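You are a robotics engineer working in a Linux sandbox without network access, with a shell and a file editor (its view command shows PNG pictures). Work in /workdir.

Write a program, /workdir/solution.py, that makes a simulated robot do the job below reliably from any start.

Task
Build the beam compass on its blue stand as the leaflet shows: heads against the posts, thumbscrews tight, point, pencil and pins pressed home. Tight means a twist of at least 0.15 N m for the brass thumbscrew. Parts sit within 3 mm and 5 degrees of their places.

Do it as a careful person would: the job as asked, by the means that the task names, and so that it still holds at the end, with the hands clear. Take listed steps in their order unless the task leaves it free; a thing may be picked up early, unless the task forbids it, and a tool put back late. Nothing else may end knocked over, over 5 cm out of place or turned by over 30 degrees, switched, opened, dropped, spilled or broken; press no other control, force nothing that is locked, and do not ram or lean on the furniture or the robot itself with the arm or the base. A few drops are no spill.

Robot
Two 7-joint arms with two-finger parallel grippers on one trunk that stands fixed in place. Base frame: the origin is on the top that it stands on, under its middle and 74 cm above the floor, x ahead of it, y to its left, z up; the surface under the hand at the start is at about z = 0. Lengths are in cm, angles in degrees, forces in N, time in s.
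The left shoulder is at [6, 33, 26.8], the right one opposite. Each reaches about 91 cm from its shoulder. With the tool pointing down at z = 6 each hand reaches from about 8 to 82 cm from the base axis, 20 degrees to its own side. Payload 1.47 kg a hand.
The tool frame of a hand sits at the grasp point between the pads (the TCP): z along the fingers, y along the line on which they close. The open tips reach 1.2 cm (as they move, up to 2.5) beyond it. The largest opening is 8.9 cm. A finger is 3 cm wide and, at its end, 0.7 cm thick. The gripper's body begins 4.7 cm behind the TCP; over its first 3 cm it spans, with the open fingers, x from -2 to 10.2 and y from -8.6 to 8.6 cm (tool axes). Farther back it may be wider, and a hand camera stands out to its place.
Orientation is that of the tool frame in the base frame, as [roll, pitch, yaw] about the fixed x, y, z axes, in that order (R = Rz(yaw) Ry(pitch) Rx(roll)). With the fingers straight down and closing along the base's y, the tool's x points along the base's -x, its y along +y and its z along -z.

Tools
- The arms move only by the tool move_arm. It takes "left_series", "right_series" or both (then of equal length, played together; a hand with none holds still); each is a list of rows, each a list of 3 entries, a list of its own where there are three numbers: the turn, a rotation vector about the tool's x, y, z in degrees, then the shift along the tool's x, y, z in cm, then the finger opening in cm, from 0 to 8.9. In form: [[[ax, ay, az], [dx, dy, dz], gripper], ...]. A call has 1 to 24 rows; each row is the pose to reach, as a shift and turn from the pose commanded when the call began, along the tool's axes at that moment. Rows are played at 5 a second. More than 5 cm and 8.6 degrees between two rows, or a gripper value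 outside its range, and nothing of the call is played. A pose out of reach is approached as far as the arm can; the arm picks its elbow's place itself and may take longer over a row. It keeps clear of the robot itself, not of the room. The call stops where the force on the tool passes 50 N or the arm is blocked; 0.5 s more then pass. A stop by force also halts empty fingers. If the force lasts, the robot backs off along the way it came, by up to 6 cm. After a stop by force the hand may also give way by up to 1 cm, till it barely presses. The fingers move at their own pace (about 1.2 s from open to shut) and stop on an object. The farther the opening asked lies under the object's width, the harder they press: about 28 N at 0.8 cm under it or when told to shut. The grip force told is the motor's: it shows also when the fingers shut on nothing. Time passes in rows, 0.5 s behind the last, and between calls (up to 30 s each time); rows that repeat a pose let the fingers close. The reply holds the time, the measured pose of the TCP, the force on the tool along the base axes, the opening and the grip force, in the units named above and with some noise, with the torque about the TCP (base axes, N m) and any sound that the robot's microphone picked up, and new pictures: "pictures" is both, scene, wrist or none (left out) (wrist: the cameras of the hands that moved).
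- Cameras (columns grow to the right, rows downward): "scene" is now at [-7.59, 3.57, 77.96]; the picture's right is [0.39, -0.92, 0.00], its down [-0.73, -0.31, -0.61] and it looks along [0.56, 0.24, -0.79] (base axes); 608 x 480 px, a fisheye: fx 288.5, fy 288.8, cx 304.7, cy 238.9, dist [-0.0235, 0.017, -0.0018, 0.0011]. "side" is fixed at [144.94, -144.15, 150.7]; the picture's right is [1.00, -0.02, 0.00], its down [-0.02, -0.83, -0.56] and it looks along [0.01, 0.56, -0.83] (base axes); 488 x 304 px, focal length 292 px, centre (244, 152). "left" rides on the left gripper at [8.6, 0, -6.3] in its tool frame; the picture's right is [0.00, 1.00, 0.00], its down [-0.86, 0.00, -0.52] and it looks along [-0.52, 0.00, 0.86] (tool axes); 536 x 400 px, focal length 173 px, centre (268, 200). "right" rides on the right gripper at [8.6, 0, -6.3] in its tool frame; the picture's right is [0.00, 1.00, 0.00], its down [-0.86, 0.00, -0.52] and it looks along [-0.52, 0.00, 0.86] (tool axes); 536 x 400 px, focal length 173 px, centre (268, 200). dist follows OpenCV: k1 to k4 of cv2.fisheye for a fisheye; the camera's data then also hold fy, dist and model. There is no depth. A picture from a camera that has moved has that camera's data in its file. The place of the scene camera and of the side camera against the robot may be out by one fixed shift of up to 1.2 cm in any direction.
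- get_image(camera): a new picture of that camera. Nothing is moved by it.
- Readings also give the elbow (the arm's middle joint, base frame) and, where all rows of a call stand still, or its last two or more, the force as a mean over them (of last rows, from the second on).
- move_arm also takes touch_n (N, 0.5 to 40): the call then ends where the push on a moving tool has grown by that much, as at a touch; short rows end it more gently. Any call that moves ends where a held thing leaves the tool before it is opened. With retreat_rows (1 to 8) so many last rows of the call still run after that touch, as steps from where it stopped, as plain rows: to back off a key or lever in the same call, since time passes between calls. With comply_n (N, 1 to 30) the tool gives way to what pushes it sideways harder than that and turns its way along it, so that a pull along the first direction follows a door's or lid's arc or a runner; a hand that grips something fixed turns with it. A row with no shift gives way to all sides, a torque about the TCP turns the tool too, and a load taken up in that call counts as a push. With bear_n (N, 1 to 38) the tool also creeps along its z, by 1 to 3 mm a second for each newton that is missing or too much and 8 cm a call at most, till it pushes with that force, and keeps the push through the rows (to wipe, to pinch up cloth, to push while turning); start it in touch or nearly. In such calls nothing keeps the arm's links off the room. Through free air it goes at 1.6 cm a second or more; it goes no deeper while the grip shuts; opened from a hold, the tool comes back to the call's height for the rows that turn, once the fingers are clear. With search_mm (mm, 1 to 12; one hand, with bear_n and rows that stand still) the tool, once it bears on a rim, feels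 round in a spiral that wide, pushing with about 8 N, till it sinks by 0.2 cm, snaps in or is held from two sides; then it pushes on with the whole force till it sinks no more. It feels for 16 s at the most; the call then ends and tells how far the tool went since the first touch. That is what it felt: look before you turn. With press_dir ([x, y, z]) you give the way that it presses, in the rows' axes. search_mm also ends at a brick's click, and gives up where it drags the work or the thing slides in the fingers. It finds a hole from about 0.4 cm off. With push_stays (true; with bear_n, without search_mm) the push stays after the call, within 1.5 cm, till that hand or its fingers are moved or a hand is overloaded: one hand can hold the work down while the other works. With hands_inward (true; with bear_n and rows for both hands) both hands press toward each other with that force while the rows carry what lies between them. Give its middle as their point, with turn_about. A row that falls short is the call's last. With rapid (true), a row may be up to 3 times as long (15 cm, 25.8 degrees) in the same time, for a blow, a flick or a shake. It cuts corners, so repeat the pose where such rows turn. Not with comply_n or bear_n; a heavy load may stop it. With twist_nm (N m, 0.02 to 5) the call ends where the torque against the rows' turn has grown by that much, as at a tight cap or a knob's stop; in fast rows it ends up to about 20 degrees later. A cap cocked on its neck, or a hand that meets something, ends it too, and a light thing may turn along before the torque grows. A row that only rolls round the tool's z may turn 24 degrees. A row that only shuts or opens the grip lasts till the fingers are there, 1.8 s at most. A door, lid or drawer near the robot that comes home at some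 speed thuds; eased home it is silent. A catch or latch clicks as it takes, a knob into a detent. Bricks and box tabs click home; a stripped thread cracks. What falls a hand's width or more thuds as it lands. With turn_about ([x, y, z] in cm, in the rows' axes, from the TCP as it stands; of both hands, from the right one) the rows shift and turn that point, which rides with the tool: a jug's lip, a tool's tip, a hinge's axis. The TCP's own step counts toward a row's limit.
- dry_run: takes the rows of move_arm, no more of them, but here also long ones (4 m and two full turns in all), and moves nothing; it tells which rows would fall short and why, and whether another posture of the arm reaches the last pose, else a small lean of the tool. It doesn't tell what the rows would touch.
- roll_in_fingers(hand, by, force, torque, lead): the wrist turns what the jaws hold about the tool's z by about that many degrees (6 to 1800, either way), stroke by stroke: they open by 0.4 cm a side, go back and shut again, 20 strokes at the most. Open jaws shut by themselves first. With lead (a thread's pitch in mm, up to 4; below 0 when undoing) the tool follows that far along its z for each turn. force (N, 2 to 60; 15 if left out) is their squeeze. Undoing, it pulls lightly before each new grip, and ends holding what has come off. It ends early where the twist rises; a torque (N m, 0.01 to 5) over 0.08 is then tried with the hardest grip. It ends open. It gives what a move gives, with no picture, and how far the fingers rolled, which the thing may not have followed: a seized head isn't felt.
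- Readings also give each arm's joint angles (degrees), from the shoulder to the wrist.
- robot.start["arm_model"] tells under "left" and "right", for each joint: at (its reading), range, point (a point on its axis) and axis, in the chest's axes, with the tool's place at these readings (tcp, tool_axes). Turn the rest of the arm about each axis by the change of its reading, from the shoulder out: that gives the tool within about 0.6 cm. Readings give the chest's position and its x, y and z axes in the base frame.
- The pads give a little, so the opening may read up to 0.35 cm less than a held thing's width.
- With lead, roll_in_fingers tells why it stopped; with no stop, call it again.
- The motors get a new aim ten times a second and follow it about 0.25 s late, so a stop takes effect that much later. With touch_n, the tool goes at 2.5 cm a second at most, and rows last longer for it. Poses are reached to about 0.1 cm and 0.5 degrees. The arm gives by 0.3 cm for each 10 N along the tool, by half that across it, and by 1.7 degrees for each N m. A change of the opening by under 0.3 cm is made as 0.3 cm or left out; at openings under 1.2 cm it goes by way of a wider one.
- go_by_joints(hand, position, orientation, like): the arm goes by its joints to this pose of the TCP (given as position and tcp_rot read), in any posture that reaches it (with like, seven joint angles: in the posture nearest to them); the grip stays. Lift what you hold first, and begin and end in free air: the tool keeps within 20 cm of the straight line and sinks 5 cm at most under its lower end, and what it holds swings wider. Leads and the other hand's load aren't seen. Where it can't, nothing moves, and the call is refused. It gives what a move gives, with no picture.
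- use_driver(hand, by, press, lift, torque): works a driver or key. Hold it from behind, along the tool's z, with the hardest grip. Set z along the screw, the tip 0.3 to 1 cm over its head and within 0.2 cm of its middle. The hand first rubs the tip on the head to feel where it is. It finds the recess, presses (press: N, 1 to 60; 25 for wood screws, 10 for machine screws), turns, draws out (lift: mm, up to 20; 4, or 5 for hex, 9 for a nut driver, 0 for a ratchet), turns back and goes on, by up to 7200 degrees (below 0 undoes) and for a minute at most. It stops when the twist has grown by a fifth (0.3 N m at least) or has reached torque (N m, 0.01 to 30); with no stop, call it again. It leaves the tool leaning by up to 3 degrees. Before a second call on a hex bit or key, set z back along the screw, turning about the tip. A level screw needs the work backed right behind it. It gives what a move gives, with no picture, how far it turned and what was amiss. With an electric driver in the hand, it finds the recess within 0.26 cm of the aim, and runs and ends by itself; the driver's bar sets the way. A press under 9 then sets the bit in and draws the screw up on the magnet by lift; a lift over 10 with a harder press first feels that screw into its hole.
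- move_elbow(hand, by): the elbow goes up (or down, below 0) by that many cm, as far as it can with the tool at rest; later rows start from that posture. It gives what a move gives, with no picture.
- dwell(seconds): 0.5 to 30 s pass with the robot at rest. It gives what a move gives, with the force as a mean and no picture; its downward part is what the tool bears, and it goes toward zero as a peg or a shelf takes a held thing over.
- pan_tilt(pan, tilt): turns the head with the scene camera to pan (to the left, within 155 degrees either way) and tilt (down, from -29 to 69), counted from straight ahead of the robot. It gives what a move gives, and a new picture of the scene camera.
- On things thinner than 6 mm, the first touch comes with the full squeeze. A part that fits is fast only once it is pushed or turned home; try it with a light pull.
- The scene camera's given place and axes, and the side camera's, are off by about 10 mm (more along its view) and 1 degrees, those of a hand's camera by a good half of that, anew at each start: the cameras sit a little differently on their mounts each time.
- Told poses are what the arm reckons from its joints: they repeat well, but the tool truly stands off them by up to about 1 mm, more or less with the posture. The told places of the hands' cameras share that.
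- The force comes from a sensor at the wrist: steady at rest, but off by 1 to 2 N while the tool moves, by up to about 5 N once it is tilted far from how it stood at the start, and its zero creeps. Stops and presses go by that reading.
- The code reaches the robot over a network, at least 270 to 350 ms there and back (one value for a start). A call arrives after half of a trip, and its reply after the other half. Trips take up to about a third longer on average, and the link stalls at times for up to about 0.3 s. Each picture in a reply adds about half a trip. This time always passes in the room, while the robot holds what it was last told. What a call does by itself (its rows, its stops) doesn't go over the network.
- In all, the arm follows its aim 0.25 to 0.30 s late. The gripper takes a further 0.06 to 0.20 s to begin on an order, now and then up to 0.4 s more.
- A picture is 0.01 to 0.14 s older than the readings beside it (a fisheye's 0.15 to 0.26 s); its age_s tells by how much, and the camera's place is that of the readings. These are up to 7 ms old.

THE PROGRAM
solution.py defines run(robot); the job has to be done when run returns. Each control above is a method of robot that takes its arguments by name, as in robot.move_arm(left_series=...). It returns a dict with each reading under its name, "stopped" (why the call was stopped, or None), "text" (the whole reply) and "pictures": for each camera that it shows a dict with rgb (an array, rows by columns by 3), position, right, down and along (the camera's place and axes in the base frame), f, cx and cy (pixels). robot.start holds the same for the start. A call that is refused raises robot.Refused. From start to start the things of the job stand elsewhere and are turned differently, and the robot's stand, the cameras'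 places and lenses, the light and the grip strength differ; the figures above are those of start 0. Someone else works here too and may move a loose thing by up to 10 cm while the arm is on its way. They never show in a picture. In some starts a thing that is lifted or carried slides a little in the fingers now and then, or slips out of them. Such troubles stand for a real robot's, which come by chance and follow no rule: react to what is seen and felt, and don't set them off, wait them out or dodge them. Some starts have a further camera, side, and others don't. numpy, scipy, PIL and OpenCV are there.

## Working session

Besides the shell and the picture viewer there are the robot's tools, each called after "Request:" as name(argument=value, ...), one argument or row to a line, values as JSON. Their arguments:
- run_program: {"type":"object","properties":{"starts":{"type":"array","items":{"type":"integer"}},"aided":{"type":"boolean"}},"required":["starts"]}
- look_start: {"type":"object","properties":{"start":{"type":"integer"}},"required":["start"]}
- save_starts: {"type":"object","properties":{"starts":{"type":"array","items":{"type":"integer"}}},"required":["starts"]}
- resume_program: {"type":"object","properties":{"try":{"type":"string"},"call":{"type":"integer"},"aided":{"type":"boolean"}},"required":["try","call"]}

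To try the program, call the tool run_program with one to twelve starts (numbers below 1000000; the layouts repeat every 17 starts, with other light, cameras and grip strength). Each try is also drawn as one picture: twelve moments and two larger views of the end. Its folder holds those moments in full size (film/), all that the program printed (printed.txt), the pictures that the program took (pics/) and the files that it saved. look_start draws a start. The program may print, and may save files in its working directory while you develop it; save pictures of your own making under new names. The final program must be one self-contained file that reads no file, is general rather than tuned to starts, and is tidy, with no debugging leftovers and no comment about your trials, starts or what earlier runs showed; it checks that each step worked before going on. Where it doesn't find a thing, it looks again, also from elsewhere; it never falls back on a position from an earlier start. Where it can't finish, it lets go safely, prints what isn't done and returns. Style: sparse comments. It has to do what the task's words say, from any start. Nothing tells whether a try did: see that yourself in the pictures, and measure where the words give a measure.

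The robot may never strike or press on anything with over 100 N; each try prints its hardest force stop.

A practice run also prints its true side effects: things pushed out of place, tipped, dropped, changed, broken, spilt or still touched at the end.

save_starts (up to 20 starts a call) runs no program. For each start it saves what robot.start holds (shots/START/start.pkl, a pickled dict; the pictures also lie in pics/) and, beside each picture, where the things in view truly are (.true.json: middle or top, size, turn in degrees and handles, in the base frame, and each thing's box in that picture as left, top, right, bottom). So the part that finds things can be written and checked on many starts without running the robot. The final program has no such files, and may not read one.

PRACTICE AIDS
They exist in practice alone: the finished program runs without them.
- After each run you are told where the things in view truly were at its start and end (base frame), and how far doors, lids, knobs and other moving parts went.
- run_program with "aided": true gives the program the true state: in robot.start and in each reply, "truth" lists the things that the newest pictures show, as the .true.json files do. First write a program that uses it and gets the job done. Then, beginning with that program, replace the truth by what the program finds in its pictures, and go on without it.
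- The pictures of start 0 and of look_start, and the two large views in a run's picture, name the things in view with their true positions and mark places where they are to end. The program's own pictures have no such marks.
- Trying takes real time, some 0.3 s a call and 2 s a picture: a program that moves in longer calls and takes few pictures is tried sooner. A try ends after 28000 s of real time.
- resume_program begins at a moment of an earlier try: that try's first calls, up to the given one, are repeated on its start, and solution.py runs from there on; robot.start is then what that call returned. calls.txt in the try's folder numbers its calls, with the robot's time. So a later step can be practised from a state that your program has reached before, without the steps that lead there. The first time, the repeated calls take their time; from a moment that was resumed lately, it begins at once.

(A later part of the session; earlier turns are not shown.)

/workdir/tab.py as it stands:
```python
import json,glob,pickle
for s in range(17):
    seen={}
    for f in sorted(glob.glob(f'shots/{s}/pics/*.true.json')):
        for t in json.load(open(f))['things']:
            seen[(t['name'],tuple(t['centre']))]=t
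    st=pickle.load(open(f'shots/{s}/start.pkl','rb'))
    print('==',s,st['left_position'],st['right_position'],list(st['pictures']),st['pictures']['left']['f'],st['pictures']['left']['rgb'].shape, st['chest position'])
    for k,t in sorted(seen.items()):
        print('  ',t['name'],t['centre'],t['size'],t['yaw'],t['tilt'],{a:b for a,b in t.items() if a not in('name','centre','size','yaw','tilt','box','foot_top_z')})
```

View /workdir/v/a.png

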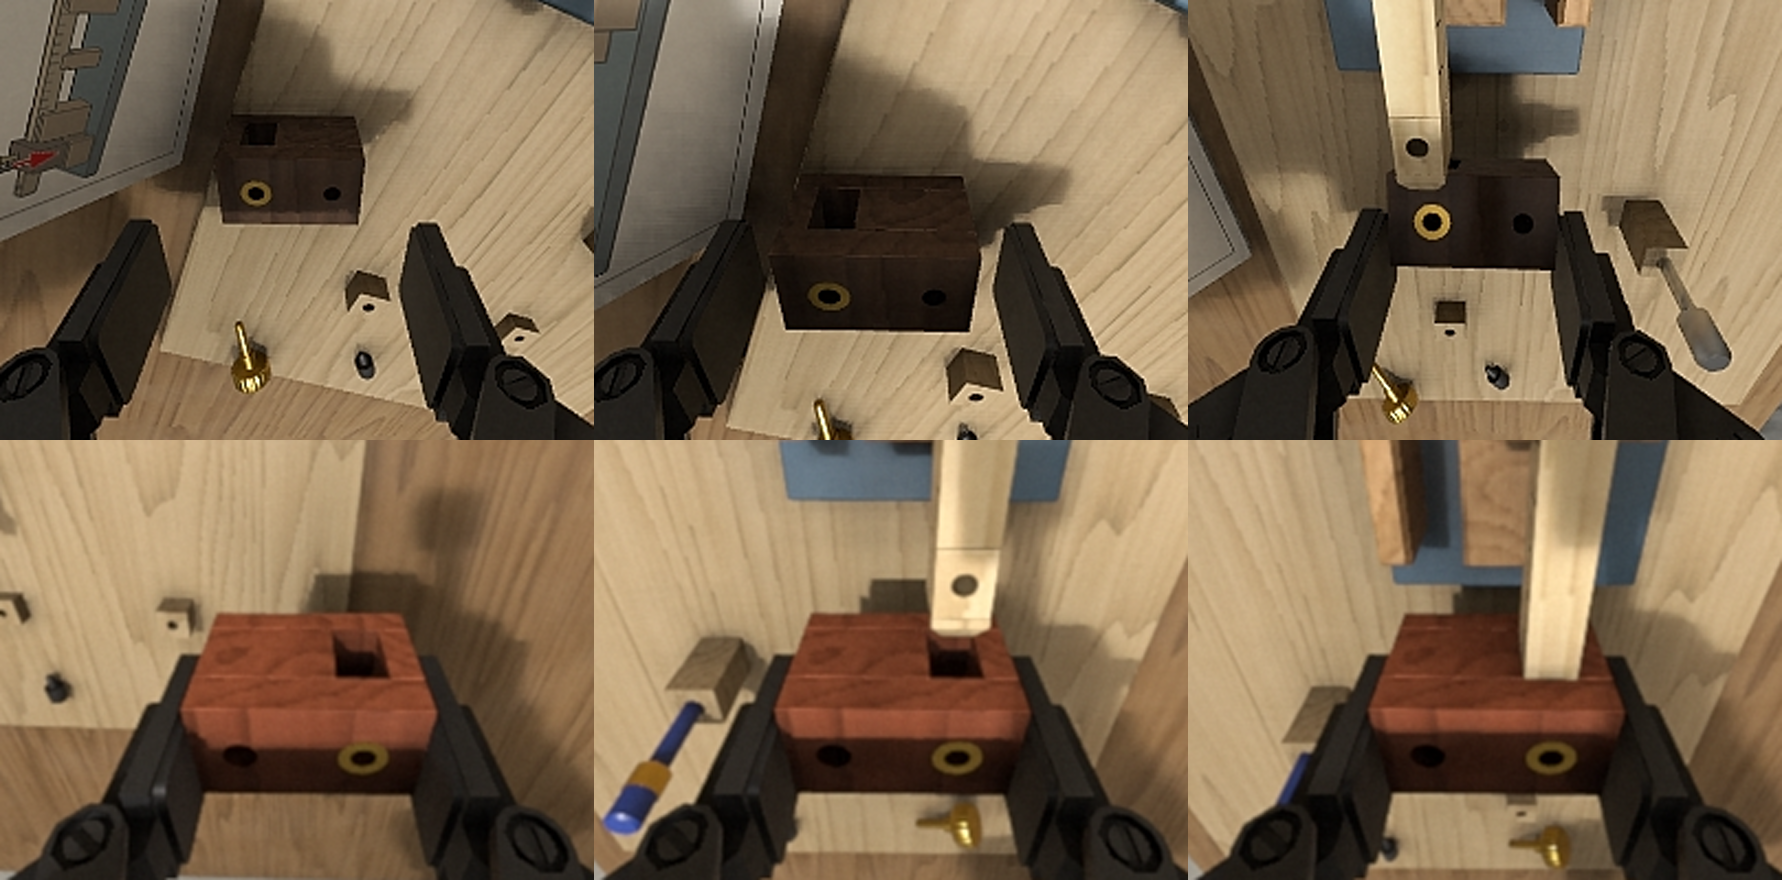

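```bash
cd /workdir; ls; cat src/a_geom.py; cat src/b_arm.py
```

```text
d
d2
d3
d4
dev
pics
runs
shots
solution.py
src
start0
tab.py
v
"""Builds the beam compass: beam, heads, thumbscrews, point and pencil, pins.

Lengths are in cm and angles in degrees. A pose is a 4x4 matrix in the base frame.
"""
import itertools
import math

import cv2
import numpy as np
from scipy.spatial.transform import Rotation

X, Y, Z = np.eye(3)


class Trouble(Exception):
    """A step did not work out; it may be tried again."""


# ---------------------------------------------------------------- poses

def shift(x=0., y=0., z=0.):
    pose = np.eye(4)
    pose[:3, 3] = x, y, z
    return pose


def turn(vector):
    pose = np.eye(4)
    pose[:3, :3] = cv2.Rodrigues(np.radians(np.asarray(vector, float)))[0]
    return pose


def down(yaw, tilt=0., roll=0.):
    """Fingers down, camera toward yaw; tilt raises the camera's side."""
    return turn(Z * yaw) @ turn(X * 180) @ turn(Y * tilt) @ turn(X * roll)


def inverse(pose):
    return np.linalg.inv(pose)


def place(pose, points):
    return np.asarray(points, float) @ pose[:3, :3].T + pose[:3, 3]


def step_to(start, goal):
    """Turn and shift from start to goal, along the axes of start."""
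    step = inverse(start) @ goal
    return Rotation.from_matrix(step[:3, :3]).as_rotvec(degrees=True), step[:3, 3]


def line(start, goal, cm, degrees):
    spin, move = step_to(start, goal)
    count = max(1, math.ceil(norm(move) / cm), math.ceil(norm(spin) / degrees))
    return [start @ shift(*move * k / count) @ turn(spin * k / count) for k in range(1, count + 1)]


def euler(pose):
    yaw = azimuth(pose[:3, 0])
    rest = turn(Z * -yaw) @ pose
    return [math.degrees(math.atan2(-rest[1, 2], rest[1, 1])), math.degrees(math.atan2(-rest[2, 0], rest[0, 0])), yaw]


def norm(vectors):
    return np.linalg.norm(vectors, axis=-1)


def unit(vectors):
    return vectors / np.maximum(norm(vectors), 1e-9)[..., None]


def azimuth(vector):
    return math.degrees(math.atan2(vector[1], vector[0]))


def angle(a, b):
    return math.degrees(math.acos(np.clip(unit(a) @ unit(b), -1, 1)))


def wrap(degrees):
    return (degrees + 180) % 360 - 180


def block(pose, low, high):
    """An obstacle: the pose of its middle and its half sizes."""
    low, high = np.array(low, float), np.array(high, float)
    return pose @ shift(*(low + high) / 2), np.abs(high - low) / 2


def clearance(balls, blocks):
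    """Least gap between balls (..., n, 4: middle and radius) and blocks."""
    least = np.full(balls.shape[:-2], 20.)
    for pose, half in blocks:
        out = np.abs((balls[..., :3] - pose[:3, 3]) @ pose[:3, :3]) - half
        gap = norm(np.maximum(out, 0)) + np.minimum(out.max(-1), 0) - balls[..., 3]
        least = np.minimum(least, gap.min(-1))
    return least


def carry(poses, balls):
    """Balls (n, 4) of a frame, at each of its poses (..., 4, 4)."""
    middles = balls[:, :3] @ np.swapaxes(poses[..., :3, :3], -1, -2) + poses[..., None, :3, 3]
    return np.concatenate([middles, np.broadcast_to(balls[:, 3:], middles.shape[:-1] + (1,))], -1)


# ---------------------------------------------------------------- arms

OPEN = 8.9
# Balls (ahead, inward, up, radius) round links 1 to 6, from the shoulder, with all joints at zero.
LINKS = [[(0, 6.5, 0, 6.2), (4.9, 10.9, 0, 1.7), (-4.9, 10.9, 0, 1.7)],
         [(0, 6.2, 5, 6.4), (0, 5.5, 10, 6.4), (0, 3, 15, 6), (0, 0, 20, 5.5)],
         [(2, 0, 27, 7.5)],
         [(4, 0, 33, 8), (0, 0, 41, 6.5), (-2.5, 0, 48, 5.5)],
         [(-2.5, 0, 55, 5.5), (-2.5, 0, 63.6, 7)],
         [(-10.1, 0, 63.6, 5.5), (-10.1, 0, 70, 4.5)]]
PALM = [(0, 2.5, -7.3, 3.2), (0, -2.5, -7.3, 3.2), (0, 1.5, -12, 4.3), (0, -1.5, -12, 4.3), (0, 0, -16, 4.8),
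        (-3.8, 0, -10, 2.7), (9, 0, -7.4, 3), (6, 0, -10.5, 1.6)]


def tip(opening):
    """How far the fingertips reach beyond the TCP."""
    return math.sqrt(5.5 ** 2 - (opening / 2 - .9) ** 2) - 2.95


def hand_balls(opening):
    half, end = opening / 2, tip(opening)
    outline = [(.3, .3, .35), (.3, 1.1, .35), (.6, 2.2, .65), (.7, 3.4, .8), (1.4, 4.8, 1), (2.4, 6.3, 1.2), (3.4, 7.6, 1.4)]
    fingers = [(x * (1.6 - r), y * (half + out), end - back, r)
               for out, back, r in outline for y in (-1, 1) for x in ((-1, -.5, 0, .5, 1) if r < .5 else (-1, 0, 1))]
    return np.array(fingers + PALM)


class Chain:
    """Kinematics of one arm, for many postures at once."""

    def __init__(self, model, chest):
        self.low, self.high = np.array(model['range'], float).T
        self.points, self.axes = np.array(model['point']) + chest, unit(np.array(model['axis'], float))
        self.tool = shift(*np.array(model['tcp']) + chest)
        self.tool[:3, :3] = Rotation.from_matrix(np.array(model['tool_axes']).T).as_matrix()
        self.twists = np.zeros((7, 4, 4))
        self.twists[:, :3, :3] = np.cross(np.eye(3), self.axes[:, None])
        self.twists[:, :3, 3] = np.cross(self.points, self.axes)
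        self.zero = np.array(model['at'], float)
        upright = self.links(np.zeros(7))
        shoulder = place(upright[0], self.points[1])
        mirror = np.array([1, -np.sign(shoulder[1]), 1, 1])
        self.balls = [carry(inverse(link) @ shift(*shoulder), np.array(balls) * mirror)
                      for link, balls in zip(upright, LINKS)]

    def links(self, joints):
        angles = np.radians(joints - self.zero)[..., None, None]
        frames = np.eye(4) + np.sin(angles) * self.twists + (1 - np.cos(angles)) * (self.twists @ self.twists)
        for k in range(1, 7):
            frames[..., k, :, :] = frames[..., k - 1, :, :] @ frames[..., k, :, :]
        return frames

    def pose(self, joints):
        return self.links(joints)[..., 6, :, :] @ self.tool

    def body(self, joints):
        frames = self.links(joints)
        return np.concatenate([carry(frames[..., k, :, :], balls) for k, balls in enumerate(self.balls)], -2)

    def solve(self, pose, joints, rounds):
        """Least joint motion toward the pose; also tells which postures got there."""
        joints = joints.copy()
        for _ in range(rounds):
            frames = self.links(joints)
            tool = frames[:, 6] @ self.tool
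            axes = np.einsum('nkij,kj->nki', frames[..., :3, :3], self.axes)
            points = np.einsum('nkij,kj->nki', frames[..., :3, :3], self.points) + frames[..., :3, 3]
            spin = np.cross(tool[:, :3, :3], pose[:3, :3], axisa=1, axisb=0).sum(1) / 2
            error = np.hstack([pose[:3, 3] - tool[:, :3, 3], 20 * spin])
            jacobian = np.concatenate([np.cross(axes, tool[:, None, :3, 3] - points), 20 * axes], -1)
            square = np.swapaxes(jacobian, 1, 2) @ jacobian + .3 * np.eye(6)
            change = np.degrees(jacobian @ np.linalg.solve(square, error[..., None]))[..., 0]
            joints += change / np.maximum(1, np.abs(change).max(1) / 25)[:, None]
        return joints, np.abs(self.pose(joints) - pose).max((1, 2)) < .02

    def postures(self, pose, near):
        seeds = [[j1, j2, j3, 115, j5, j6, j7]
                 for j1, j2, j3 in ((20, 0, 0), (45, -5, -25), (70, -20, -50), (95, -35, -70), (120, -45, -80),
                                    (145, -45, -100), (60, 30, -45), (85, 30, -75))
                 for j5, j6 in ((0, 70), (90, 80), (-90, 80), (0, -40)) for j7 in (-120, 0, 120)]
        joints, good = self.solve(pose, np.array(seeds + [near], float), 30)
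        joints = wrap(joints[good])
        joints = joints[(self.margin(joints) > 3) & (joints[:, 0] > 15)]
        return joints[np.unique(np.round(joints / 12), axis=0, return_index=True)[1]]

    def margin(self, joints):
        return np.minimum(joints - self.low, self.high - joints).min(-1)


class Arm:
    def __init__(self, robot, side, world):
        self.robot, self.side, self.world = robot, side, world
        self.sign = 1 if side == 'left' else -1
        self.chain = Chain(robot.start['arm_model'][side], np.array(robot.start['chest position']))
        self.opening, self.load, self.other, self.camera = OPEN, np.zeros((0, 4)), None, np.eye(4)
        self.read(robot.start)

    def read(self, reply):
        self.reply = reply
        self.pose = shift(*reply[self.side + '_position'])
        self.pose[:3, :3] = Rotation.from_euler('xyz', reply[self.side + '_tcp_rot'], degrees=True).as_matrix()
        self.joints = np.array(reply[self.side + '_joint angles'], float)
        self.force = np.array(reply[self.side + '_contact_force'], float)
        self.width, self.aim = reply[self.side + '_width'], self.pose
        return reply

    def play(self, poses, **options):
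        """Rows count from the commanded pose, so that is tracked beside the measured one."""
        rows = [[*(part.tolist() for part in step_to(self.aim, pose)), self.opening] for pose in poses]
        stopped = self.read(self.robot.move_arm(**{self.side + '_series': rows}, **options))['stopped']
        spin, move = step_to(poses[-1], self.pose)
        trust = 1 if stopped or 'bear_n' in options or 'comply_n' in options or norm(move) > .2 or norm(spin) > 1 else .3
        self.aim = poses[-1] @ shift(*move * trust) @ turn(spin * trust)
        return stopped

    def move(self, goal, cm=3., hold=1, **options):
        """Straight to the goal; tells why it stopped early, if it did."""
        while True:
            poses = line(self.aim, goal, cm, 7.5) + [goal] * hold
            stopped = self.play(poses[:24], **options)
            if stopped or len(poses) <= 24:
                return stopped

    def go(self, goal, cm=3.):
        stopped = self.move(goal, cm)
        if stopped:
            raise Trouble(f'the {self.side} hand was stopped: {stopped}')

    def settle(self, goal, cm=2.):
        for _ in range(3):
            self.go(goal, cm)
            spin, move = step_to(self.pose, goal)
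            if norm(move) < .07 and norm(spin) < .35:
                return
        if norm(move) > .3 or norm(spin) > 2:
            raise Trouble(f'the {self.side} hand falls short of its aim')

    def grip(self, opening):
        rows = 2 + math.ceil(abs(opening - self.width) * .7)
        self.opening = float(opening)
        self.play([self.aim] * rows)

    def bear(self, newtons, rows, way=-Z, **options):
        return self.play([self.aim] * rows, bear_n=newtons, press_dir=(way @ self.aim[:3, :3]).tolist(), **options)

    def balls(self, joints):
        hand = np.vstack([hand_balls(self.opening), self.load])
        return np.concatenate([self.chain.body(joints), carry(self.chain.pose(joints), hand)], -2)

    def obstacles(self):
        other = self.other.balls(self.other.joints)
        return self.world.blocks() + [(shift(*ball[:3]), np.full(3, ball[3])) for ball in other if ball[3] > 1.3]

    def strain(self, joints, blocks):
        """Cost of postures: near a joint's limit, folded up, or close to something."""
        room = clearance(self.chain.body(joints), blocks)
        margin = self.chain.margin(joints)
        return (np.maximum(0, 25 - margin) ** 2 / 8 + np.maximum(0, joints[..., 3] - 145) / 2
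                + 8 * np.maximum(0, 4 - room) ** 2 + 1000 * ((room < 0) | (margin < 4)))

    def follow(self, joints, poses, blocks):
        """Postures along straight moves through the poses, and the worst cost on the way."""
        track, lost = [joints], np.zeros(len(joints), bool)
        for start, goal in zip(poses, poses[1:]):
            for pose in line(start, goal, 4, 12):
                joints, good = self.chain.solve(pose, joints, 4)
                track.append(joints)
                lost |= ~good
        track = np.array(track)
        return track, self.strain(track, blocks).max(0) + 1000 * lost

    def options(self, poses, blocks):
        """Postures at the first pose from which the others can be reached, best first."""
        joints = self.chain.postures(poses[0], self.joints)
        if not len(joints):
            return joints, np.zeros(0)
        cost = (self.follow(joints, poses, blocks)[1] + (np.abs(joints[:, 0] - 80) + np.abs(joints[:, 2] + 55)) / 15
                + 15 * (joints[:, 5] < 15))
        order = np.argsort(cost)
        return joints[order], cost[order]

    def effort(self, *poses):
        return min(self.options(poses, self.obstacles())[1], default=1000.)

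    def reach(self, *poses, detours=2):
        """Through free air to the first pose, in a posture that suits the moves to the others."""
        blocks = self.obstacles()
        joints, cost = self.options(poses, blocks)
        if not len(joints) or cost[0] >= 1000:
            raise Trouble(f'the {self.side} arm has no posture for a move')
        hand = np.vstack([hand_balls(self.opening), self.load])
        needed = min(1.5, clearance(carry(np.array([self.pose, poses[0]]), hand), blocks).min() - .1)
        straight = np.array(line(self.pose, poses[0], 1.5, 6))
        if (clearance(carry(straight, hand), blocks).min() > needed and self.joints[0] > 15
                and self.follow(self.joints[None], (self.pose,) + poses, blocks)[1][0] < cost[0] + 4):
            return self.go(poses[0], 4.)
        joints, cost = joints[cost < cost[0] + 40][:16], cost[cost < cost[0] + 40][:16]
        track = self.joints + np.linspace(0, 1, 25)[:, None, None] * (joints - self.joints)
        body = self.chain.body(track)
        room, shoulder = clearance(body, blocks), clearance(body[..., :len(LINKS[0]), :], blocks).min(0)
        free = ((room.min(0) > np.minimum(min(1, room[0, 0] - .3), shoulder - .3))
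                & (clearance(carry(self.chain.pose(track), hand), blocks).min(0) > needed))
        cost = cost + np.abs(joints - self.joints).max(1) / 15 + 4 * np.maximum(0, np.minimum(3, shoulder) - room.min(0)) ** 2
        for posture in joints[free][np.argsort(cost[free])][:3]:
            try:
                self.read(self.robot.go_by_joints(hand=self.side, position=poses[0][:3, 3].tolist(),
                                                  orientation=euler(poses[0]), like=posture.tolist()))
            except self.robot.Refused:
                continue
            if self.reply['stopped']:
                raise Trouble(f'the {self.side} arm was stopped: {self.reply["stopped"]}')
            self.aim = poses[0]
            return
        if not detours:
            raise Trouble(f'the {self.side} arm finds no free way')
        if detours == 2:
            self.go(shift(z=np.clip(24 - self.pose[2, 3], 0, 10)) @ self.pose)
        else:
            self.reach(shift(z=np.clip(30 - poses[0][2, 3], 0, 12)) @ poses[0], *poses, detours=0)
            return self.go(poses[0])
        self.reach(*poses, detours=detours - 1)

    def park(self):
        self.reach(shift(40, 38 * self.sign, 28) @ down(0))
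```

```bash
cd /workdir; cat dev/xworld.py; cat dev/x3.py; cat dev/x4.py; ls runs
```

```text
import pickle
np.set_printoptions(suppress=True, precision=2, linewidth=200)
class XWorld:
    def __init__(s, yc, yl):
        s.S = S = shift(39, yc, 0); I = np.eye(4)
        s.b = [block(I,(-50,-99,-9),(99,99,.9)),block(shift(26.8,yl,.9)@turn(Y*-30),(-.4,-22,0),(0,22,29.8)),block(I,(-50,73,0),(99,99,99)),block(I,(-50,-99,0),(-22,99,99)),
               block(S,(-4,-15,0),(5,15,2.1)),block(S,(-1.5,-12.7,0),(4.5,12.7,5.7)),block(S,(-1.5,-9,0),(1.5,9,8.2))]
        for k in (-1,1): s.b += [block(S@shift(9.5,23*k),(-.9,-.9,0),(.9,.9,8.9)), block(S@shift(-.5,31*k),(-.8,-.8,0),(.8,.8,2.7))]
    def blocks(s): return s.b
def truth(r, word, near=None):
    ts=[t for t in r['truth'] if word in t['name']]
    if near is not None: ts.sort(key=lambda t: norm(np.array(t['centre'])-near))
    return ts[0] if ts else None
def show(tag, a):
    r=a.reply; print(tag, 't', r['time'], a.pose[:3,3], np.array(euler(a.pose)), 'F', a.force, 'M', r[a.side+'_moment'], 'w', a.width, r[a.side+'_gripper_force'], (r['stopped'] or '')[:75], *[l[:200] for l in r['text'].split('\n') if not l.startswith(('time','left','right','chest','head','stopped','taken'))])
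def setup(robot, yc, yl):
    if 'arm_model' not in robot.start: print('no model in start', list(robot.start))
    w=XWorld(yc,yl); L,R=Arm(robot,'left',w),Arm(robot,'right',w); L.other,R.other=R,L
    return w,L,R
LOG=[]
def snap(robot, a, tag, words=()):
    r=robot.get_image(camera=a.side); LOG.append(dict(tag=tag,side=a.side,pose=a.pose.copy(),width=a.width,pic=r['pictures'][a.side],truth=r.get('truth')))
    pickle.dump(LOG,open('log.pkl','wb'))
    for t in r.get('truth') or []:
        if any(w in t['name'] for w in words): print('   ',tag,t['name'],t['centre'],t['yaw'],t['tilt'])
    return r
def hold(a,S):
    s=a.sign; at=S@shift(0,6.7*s,8.5+tip(0))@down(90*s)
    a.reach(shift(z=5)@at,at); a.grip(0); a.go(shift(z=.5)@at); a.move(shift(z=-.5)@at,cm=.15,hold=0,touch_n=3); show('holdtouch',a)
    a.bear(14,10,push_stays=True,comply_n=1); show('hold',a)
def run(robot):
    w,L,R=setup(robot,5,-1.1); S=w.S
    L.park(); R.park()
    g=shift(54,5,1.8+.3+2.53)@down(90); put=S@shift(0,0,6.7+.3+2.53)@down(90)
    R.reach(shift(z=10)@g, g, shift(z=10)@g, shift(z=5)@put, put); R.grip(4)
    R.settle(g); R.grip(0); R.go(shift(z=10)@g); R.settle(shift(z=2.2)@put)
    R.move(shift(z=-.6)@put,cm=.15,hold=0,touch_n=6,comply_n=1.5); show('touch',R); R.bear(6,10,comply_n=1); show('bear',R)
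    R.grip(4); R.go(shift(z=6)@put); snap(robot,R,'putup',['beam','stand'])
    for a,c,az in ((R,(31.6,-18.9),20),(L,(31.0,30.6),2)):
        s=a.sign
        G=shift(0,.4*s,1.2+2.25)@down(-90*s)
        end=S@shift(1.25,10.5*s,5.93); start=shift(0,8.2*s,0)@end
        for k in range(3):
            H=shift(*c,.9)@turn(Z*az)
            a.reach(shift(z=10)@H@G,H@G); a.grip(7.5); snap(robot,a,'overhead'); a.go(shift(z=4.5)@H@G); robot.dwell(seconds=1)
            t=truth(snap(robot,a,'near',['head']),'dark' if s<0 else 'red')
            if norm(np.array(t['centre'][:2])-c)<.3: break
            c,az=t['centre'][:2],t['yaw']-90; a.go(shift(z=10)@H@G)
        a.settle(H@G); snap(robot,a,'around'); a.grip(0); show('grip',a); a.go(shift(z=10)@H@G); snap(robot,a,'lifthead')
        a.reach(shift(z=6)@start@G,start@G,end@G); a.settle(start@G); show('start',a); snap(robot,a,'start',['head','beam'])
        hold(a.other,S)
        for k in range(6):
            st=a.move(shift(0,-s*.6,0)@end@G,cm=.3,hold=0,touch_n=6,comply_n=1.5); show('slide',a)
            if abs((inverse(end@G)@a.pose)[0,3])<.25: break
        snap(robot,a,'slid',['head','beam','stand'])
        a.grip(7.5); a.go(shift(z=8)@a.pose); snap(robot,a,'headup',['head','beam'])
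        a.other.go(shift(z=8)@a.other.pose); a.park(); a.other.park()
    snap(robot,R,'done',['head','beam','stand'])
def run(robot):
    w,L,R=setup(robot,5,-1.1); S=w.S
    a=L; a.opening=0.; show('at',a); p=a.pose.copy()
    for k in range(1,16):
        a.play([shift(y=-.1)@a.aim]*2); show('s',a)
        if abs(a.force[1])>14: break
    snap(robot,a,'s',['red','beam','stand'])
    for k in range(8):
        st=a.move(shift(y=-1)@a.aim,cm=.25,hold=0,touch_n=12,comply_n=2); show('slide',a)
        if st: break
    snap(robot,a,'s',['red','beam','stand'])
002_start1
003_start2
004_start2
005_start2
006_start2
007_start2
008_start2
009_start2
010_start2
011_start2
012_start2
013_start2
014_start2
```

View /workdir/start0/pics/000_scene.png

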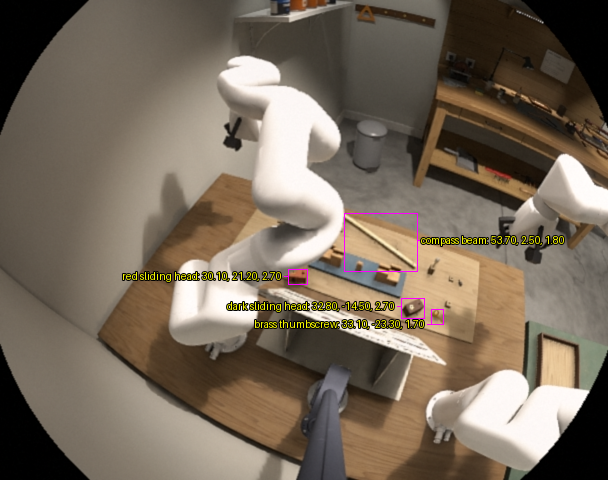

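```bash
cd /workdir; cat runs/014_start2/calls.txt | cut -c1-150; cat runs/014_start2/printed.txt | cut -c1-260; python3 tab.py | head -60
```

```text
1 3.4 s go_by_joints
2 7.9 s go_by_joints
3 11.3 s go_by_joints
4 14.2 s move_arm
5 16.2 s move_arm
6 18.9 s move_arm
7 20.8 s move_arm
8 23.5 s move_arm
9 27.4 s move_arm
10 30.3 s move_arm
11 33.0 s move_arm
12 34.4 s move_arm
13 34.7 s get_image
14 37.6 s move_arm
15 40.0 s move_arm
16 40.4 s get_image
17 42.1 s move_arm
18 43.9 s dwell
19 44.2 s get_image
20 46.0 s move_arm
21 46.3 s get_image
22 49.8 s move_arm
23 51.7 s move_arm
24 52.0 s get_image
25 54.0 s go_by_joints
26 55.6 s move_arm
27 56.0 s get_image
28 59.7 s move_arm
29 63.6 s move_arm
30 65.0 s move_arm
31 67.1 s move_arm
32 70.0 s move_arm
33 74.4 s move_arm
34 75.8 s move_arm
35 77.2 s move_arm
36 78.5 s move_arm
37 79.8 s move_arm
38 81.1 s move_arm
39 81.4 s get_image
40 83.7 s move_arm
41 85.4 s move_arm
42 85.7 s get_image
43 87.5 s move_arm
44 91.2 s move_arm
45 94.7 s move_arm
46 98.3 s move_arm
47 102.0 s move_arm
48 102.3 s get_image
49 104.0 s move_arm
50 105.8 s dwell
51 106.2 s get_image
52 108.0 s move_arm
53 108.3 s get_image
54 111.5 s move_arm
55 113.5 s move_arm
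56 113.8 s get_image
57 115.7 s go_by_joints
58 117.4 s move_arm
59 118.7 s move_arm
60 119.9 s move_arm
61 120.4 s get_image
62 124.2 s move_arm
63 127.9 s move_arm
64 129.4 s move_arm
65 131.5 s move_arm
66 134.4 s move_arm
67 136.8 s move_arm
68 138.1 s move_arm
69 140.4 s move_arm
70 141.7 s move_arm
71 143.0 s move_arm
72 144.4 s move_arm
73 144.8 s get_image
74 147.0 s move_arm
75 148.6 s move_arm
76 148.9 s get_image
77 150.8 s move_arm
78 154.3 s move_arm
79 158.1 s move_arm
80 158.4 s get_image
touch t 27.4 [38.99  4.96  9.76] [179.9  -0.   89.9] F [-0.2 -0.4  0.9] M [0.03, -0.01, 0.0] w 1.2 28.2 stopped in row 16 (right hand): the force on the tool changed by as much as
bear t 30.3 [39.01  4.97  9.77] [-180.   -0.   90.] F [-0.5 -0.6  4. ] M [0.4, 0.01, 0.01] w 1.2 27.8 
    putup compass beam [39.0, 5.0, 7.6] 90.0 0
    putup compass stand [39.5, 5.0, 4.6] 90.0 0
    near dark sliding head [31.6, -18.9, 2.7] 110.0 0
    near red sliding head [31.0, 30.6, 2.7] 92.0 0
grip t 49.8 [ 31.71 -19.25   4.32] [-179.9   -0.1  110. ] F [0.  0.  0.3] M [0.03, 0.0, 0.0] w 5.28 27.6 
start t 55.6 [ 40.22 -14.16   9.38] [179.9  -0.2  90.2] F [ 0.1 -0.4 -0.3] M [0.06, 0.01, 0.01] w 5.28 27.1 
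    start compass beam [39.0, 5.0, 7.6] 90.0 0
    start dark sliding head [40.3, -13.8, 5.7] 90.0 23
    start red sliding head [31.0, 30.6, 2.7] 92.0 0
holdtouch t 67.1 [39.06 11.68 10.94] [179.9   0.1  89.7] F [-0.3  0.3  1.5] M [0.01, 0.03, -0.02] w 0.0 22.5 stopped in row 6 (left hand): the force on the tool changed by as much as w
hold t 70.0 [38.95 11.71 10.91] [-180.     0.1   89.7] F [-0.1  0.6 16.2] M [0.04, 0.05, -0.04] w 0.0 22.0 
slide t 74.4 [40.25 -9.64  9.06] [-179.9    0.6   90.2] F [-1.1 -2.6 -0.8] M [-0.02, -0.01, 0.0] w 5.28 27.2 stopped in row 18 (right hand): the force on the tool changed by as much as
slide t 75.8 [40.25 -9.66  9.03] [-179.9    0.6   90.2] F [-0.6 -2.2 -1.1] M [0.03, -0.07, 0.01] w 5.28 27.3 stopped in row 3 (right hand): the force on the tool changed by as much as 
slide t 77.2 [40.28 -9.62  9.  ] [-179.8    0.9   90.1] F [-0.1 -1.7 -1.2] M [0.03, -0.04, 0.01] w 5.28 27.2 stopped in row 3 (right hand): the force on the tool changed by as much as 
slide t 78.5 [40.29 -9.63  8.95] [-179.6    1.3   90.1] F [ 0.  -1.2 -1.3] M [0.05, -0.06, -0.01] w 5.28 27.2 stopped in row 3 (right hand): the force on the tool changed by as much as 
slide t 79.8 [40.29 -9.63  8.93] [-179.4    1.6   90. ] F [ 0.1 -1.3 -1. ] M [0.06, -0.02, 0.01] w 5.28 26.7 stopped in row 3 (right hand): the force on the tool changed by as much as 
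slide t 81.1 [40.31 -9.63  8.9 ] [-179.2    2.    89.9] F [-0.4 -1.1 -0.6] M [0.04, -0.04, 0.0] w 5.28 27.8 stopped in row 3 (right hand): the force on the tool changed by as much as 
    slid compass beam [39.0, 5.0, 7.9] 90.0 2
    slid dark sliding head [40.3, -9.4, 5.2] 90.0 25
    slid red sliding head [31.0, 30.6, 2.7] 92.0 0
    slid compass stand [39.5, 5.0, 4.6] 90.0 0
    headup compass beam [39.0, 5.0, 7.6] 90.0 0
    headup dark sliding head [40.3, -9.4, 4.5] 87.0 0
    headup red sliding head [31.0, 30.6, 2.7] 92.0 0
    near dark sliding head [40.3, -9.4, 4.5] 87.0 0
    near red sliding head [31.0, 30.6, 2.7] 92.0 0
grip t 111.5 [31.   31.02  4.37] [-179.9   -0.   -88.1] F [0.3 0.1 0.4] M [-0.01, 0.03, 0.0] w 5.28 27.4 
start t 119.9 [40.21 24.07  9.4 ] [179.9   0.  -89.9] F [ 0.1 -0.2  0. ] M [0.04, 0.02, -0.01] w 5.28 27.7 
    start compass beam [39.0, 5.0, 7.6] 90.0 0
    start dark sliding head [40.3, -9.4, 4.5] 87.0 0
    start red sliding head [40.2, 23.7, 7.7] 90.0 0
holdtouch t 131.5 [39.   -1.65 10.96] [-179.8    0.   -90.1] F [-0.9 -1.2  2.9] M [0.03, 0.0, 0.03] w 0.0 21.5 stopped in row 6 (right hand): the force on the tool changed by as much as 
hold t 134.4 [39.02 -1.63 10.94] [-179.8   -0.1  -90.1] F [-0.3 -1.2 14.3] M [0.11, -0.02, 0.01] w 0.0 22.3 
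slide t 136.8 [40.24 22.45  9.38] [179.9   0.3 -89.9] F [ 0.3  0.  -0.2] M [-0.01, 0.0, 0.0] w 5.28 28.0 stopped in row 8 (left hand): the force on the tool changed by as much as w
slide t 138.1 [40.23 22.44  9.37] [179.8   0.6 -89.9] F [ 0.1 -0.1 -0.2] M [0.02, -0.01, 0.0] w 5.28 27.8 stopped in row 3 (left hand): the force on the tool changed by as much as w
slide t 140.4 [40.28 20.84  9.33] [179.7   0.8 -89.9] F [-0.1  0.2 -0.2] M [-0.03, -0.02, -0.01] w 5.28 27.4 stopped in row 8 (left hand): the force on the tool changed by as much as w
slide t 141.7 [40.26 20.83  9.33] [179.7   0.8 -89.9] F [0.2 0.6 0. ] M [-0.02, -0.01, -0.02] w 5.28 27.3 stopped in row 3 (left hand): the force on the tool changed by as much as w
slide t 143.0 [40.27 20.83  9.34] [179.7   0.8 -89.9] F [0.3 0.9 0. ] M [-0.03, 0.01, -0.01] w 5.28 27.2 stopped in row 3 (left hand): the force on the tool changed by as much as w
slide t 144.4 [40.27 20.83  9.33] [179.7   0.8 -89.9] F [0.2 0.8 0. ] M [-0.01, -0.01, -0.01] w 5.28 27.1 stopped in row 2 (left hand): the force on the tool changed by as much as w
    slid compass beam [39.0, 5.0, 7.6] 90.0 0
    slid dark sliding head [40.3, -9.4, 4.5] 87.0 0
    slid red sliding head [40.3, 20.5, 7.7] 90.0 1
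    slid compass stand [39.5, 5.0, 4.6] 90.0 0
    headup compass beam [39.0, 5.0, 7.6] 90.0 0
    headup dark sliding head [40.3, -9.4, 4.5] 87.0 0
    headup red sliding head [40.3, 20.5, 7.6] 90.0 2
    done compass beam [39.0, 5.0, 7.6] 90.0 0
    done dark sliding head [40.3, -9.4, 4.5] 87.0 0
    done red sliding head [40.3, 20.5, 7.6] 90.0 2
    done compass stand [39.5, 5.0, 4.6] 90.0 0
== 0 [49.53, 44.55, 29.17] [43.43, -32.99, 29.28] ['scene', 'right', 'left', 'side'] 173.2 (400, 536, 3) [-0.02, -0.01, 26.8]
   black stop pin [43.8, 33.2, 1.5] [1.2, 1.2, 2.2] 105.0 90 {}
   black stop pin [48.1, -29.3, 1.5] [1.2, 1.2, 2.2] 120.0 90 {}
   blue pencil stub [48.6, 28.0, 4.9] [1.2, 1.2, 8.0] 90.0 1 {}
   brass thumbscrew [33.1, -23.3, 1.7] [2.4, 2.4, 4.2] -160.0 74 {}
   brass thumbscrew [38.5, 36.0, 3.0] [2.4, 2.4, 4.2] 90.0 0 {}
   compass beam [53.7, 2.5, 1.8] [32.4, 1.2, 1.8] 69.0 0 {}
   dark sliding head [32.8, -14.5, 2.7] [3.0, 5.3, 3.6] 43.0 0 {}
   red sliding head [30.1, 21.2, 2.7] [3.0, 5.3, 3.6] 16.0 0 {}
   steel centre point [48.5, -17.9, 4.9] [1.2, 1.2, 8.0] 90.0 1 {}
== 1 [39.28, 36.18, 29.67] [43.37, -33.03, 29.61] ['scene', 'right', 'left', 'side'] 173.2 (400, 536, 3) [0.0, 0.02, 26.8]
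   black stop pin [44.2, 43.7, 1.5] [1.2, 1.2, 2.2] -150.0 90 {}
   black stop pin [45.6, -23.3, 1.5] [1.2, 1.2, 2.2] -165.0 90 {}
   blue pencil stub [48.6, 28.0, 4.9] [1.2, 1.2, 8.0] 90.0 1 {}
   brass thumbscrew [37.1, -31.1, 1.7] [2.4, 2.4, 4.2] 146.0 74 {}
   brass thumbscrew [37.8, 44.0, 1.7] [2.4, 2.4, 4.2] 168.0 74 {}
   compass beam [51.8, 9.2, 1.8] [32.4, 1.2, 1.8] -91.0 0 {}
   compass board [44.5, 5.0, 2.2] [84.0, 32.0, 4.3] 90.0 0 {}
   compass stand [39.5, 5.0, 4.6] [30.0, 9.0, 7.3] 90.0 0 {}
   dark sliding head [34.0, -15.3, 2.7] [3.0, 5.3, 3.6] -121.0 0 {}
   red sliding head [37.1, 28.4, 2.7] [3.0, 5.3, 3.6] 96.0 0 {}
   steel centre point [48.5, -17.9, 4.9] [1.2, 1.2, 8.0] 90.0 1 {}
== 2 [44.55, 48.68, 30.44] [39.04, 2.75, 36.72] ['scene', 'right', 'left', 'side'] 173.2 (400, 536, 3) [0.01, 0.0, 26.82]
   black stop pin [41.4, -32.3, 1.5] [1.2, 1.2, 2.2] -144.0 90 {}
   black stop pin [47.6, 42.3, 1.5] [1.2, 1.2, 2.2] -176.0 90 {}
   blue pencil stub [48.6, 28.0, 4.9] [1.2, 1.2, 8.0] 90.0 1 {}
   brass thumbscrew [33.7, -33.5, 1.7] [2.4, 2.4, 4.2] 166.0 74 {}
   brass thumbscrew [37.3, 41.5, 1.7] [2.4, 2.4, 4.2] 75.0 74 {}
   compass beam [54.0, 5.0, 2.7] [32.4, 1.2, 1.8] 90.0 0 {}
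   compass board [44.5, 5.0, 2.2] [84.0, 32.0, 4.3] 90.0 0 {}
   compass leaflet [17.0, -1.1, 13.3] [42.0, 19.3, 26.5] 91.0 0 {}
   compass stand [39.5, 5.0, 4.6] [30.0, 9.0, 7.3] 90.0 0 {}
   dark sliding head [31.6, -18.9, 2.7] [3.0, 5.3, 3.6] 110.0 0 {}
   red sliding head [31.0, 30.6, 2.7] [3.0, 5.3, 3.6] 92.0 0 {}
   steel centre point [48.5, -18.0, 4.9] [1.2, 1.2, 8.0] 90.0 1 {}
== 3 [38.02, 26.32, 28.71] [50.32, -9.68, 26.1] ['scene', 'right', 'left', 'side'] 173.2 (400, 536, 3) [-0.0, -0.01, 26.79]
   black stop pin [42.6, -37.2, 1.5] [1.2, 1.2, 2.2] 170.0 90 {}
   black stop pin [48.5, 34.7, 1.5] [1.2, 1.2, 2.2] 127.0 90 {}
   blue pencil stub [48.6, 23.0, 4.9] [1.2, 1.2, 8.0] 90.0 1 {}
   brass thumbscrew [37.4, -37.7, 1.7] [2.4, 2.4, 4.2] -13.0 74 {}
   brass thumbscrew [37.8, 35.2, 1.7] [2.4, 2.4, 4.2] 116.0 74 {}
   compass beam [52.3, 2.1, 2.4] [32.4, 1.2, 1.8] -105.0 2 {}
   compass board [44.5, 0.0, 2.2] [84.0, 32.0, 4.3] 90.0 0 {}
   compass leaflet [16.4, -1.1, 13.3] [42.0, 19.3, 26.5] 91.0 0 {}
   compass stand [39.5, 0.0, 4.6] [30.0, 9.0, 7.3] 90.0 0 {}
   dark sliding head [33.3, -29.4, 2.7] [3.0, 5.3, 3.6] -159.0 0 {}
   red sliding head [31.1, 26.9, 2.7] [3.0, 5.3, 3.6] -14.0 0 {}
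   steel centre point [48.5, -23.0, 4.9] [1.2, 1.2, 8.0] 90.0 1 {}
== 4 [39.89, 31.74, 26.92] [45.99, -5.16, 26.37] ['scene', 'right', 'left', 'side'] 173.2 (400, 536, 3) [-0.01, 0.01, 26.8]
   black stop pin [44.4, 42.6, 1.5] [1.2, 1.2, 2.2] -120.0 90 {}
   black stop pin [44.8, -34.5, 1.5] [1.2, 1.2, 2.2] -98.0 90 {}
   blue pencil stub [48.6, 28.0, 4.9] [1.2, 1.2, 8.0] 90.0 1 {}
   brass thumbscrew [35.4, -30.5, 1.7] [2.4, 2.4, 4.2] -57.0 74 {}
   brass thumbscrew [36.0, 37.3, 1.7] [2.4, 2.4, 4.2] -164.0 74 {}
   compass beam [51.9, 0.2, 2.3] [32.4, 1.2, 1.8] 82.0 2 {}
   compass board [44.5, 5.0, 2.2] [84.0, 32.0, 4.3] 90.0 0 {}
   compass leaflet [16.6, 0.3, 13.3] [42.0, 19.3, 26.5] 90.0 0 {}
   compass stand [39.5, 5.0, 4.6] [30.0, 9.0, 7.3] 90.0 0 {}
   dark sliding head [39.4, -16.2, 2.7] [3.0, 5.3, 3.6] -160.0 0 {}
   red sliding head [32.4, 28.2, 2.7] [3.0, 5.3, 3.6] -159.0 0 {}
```

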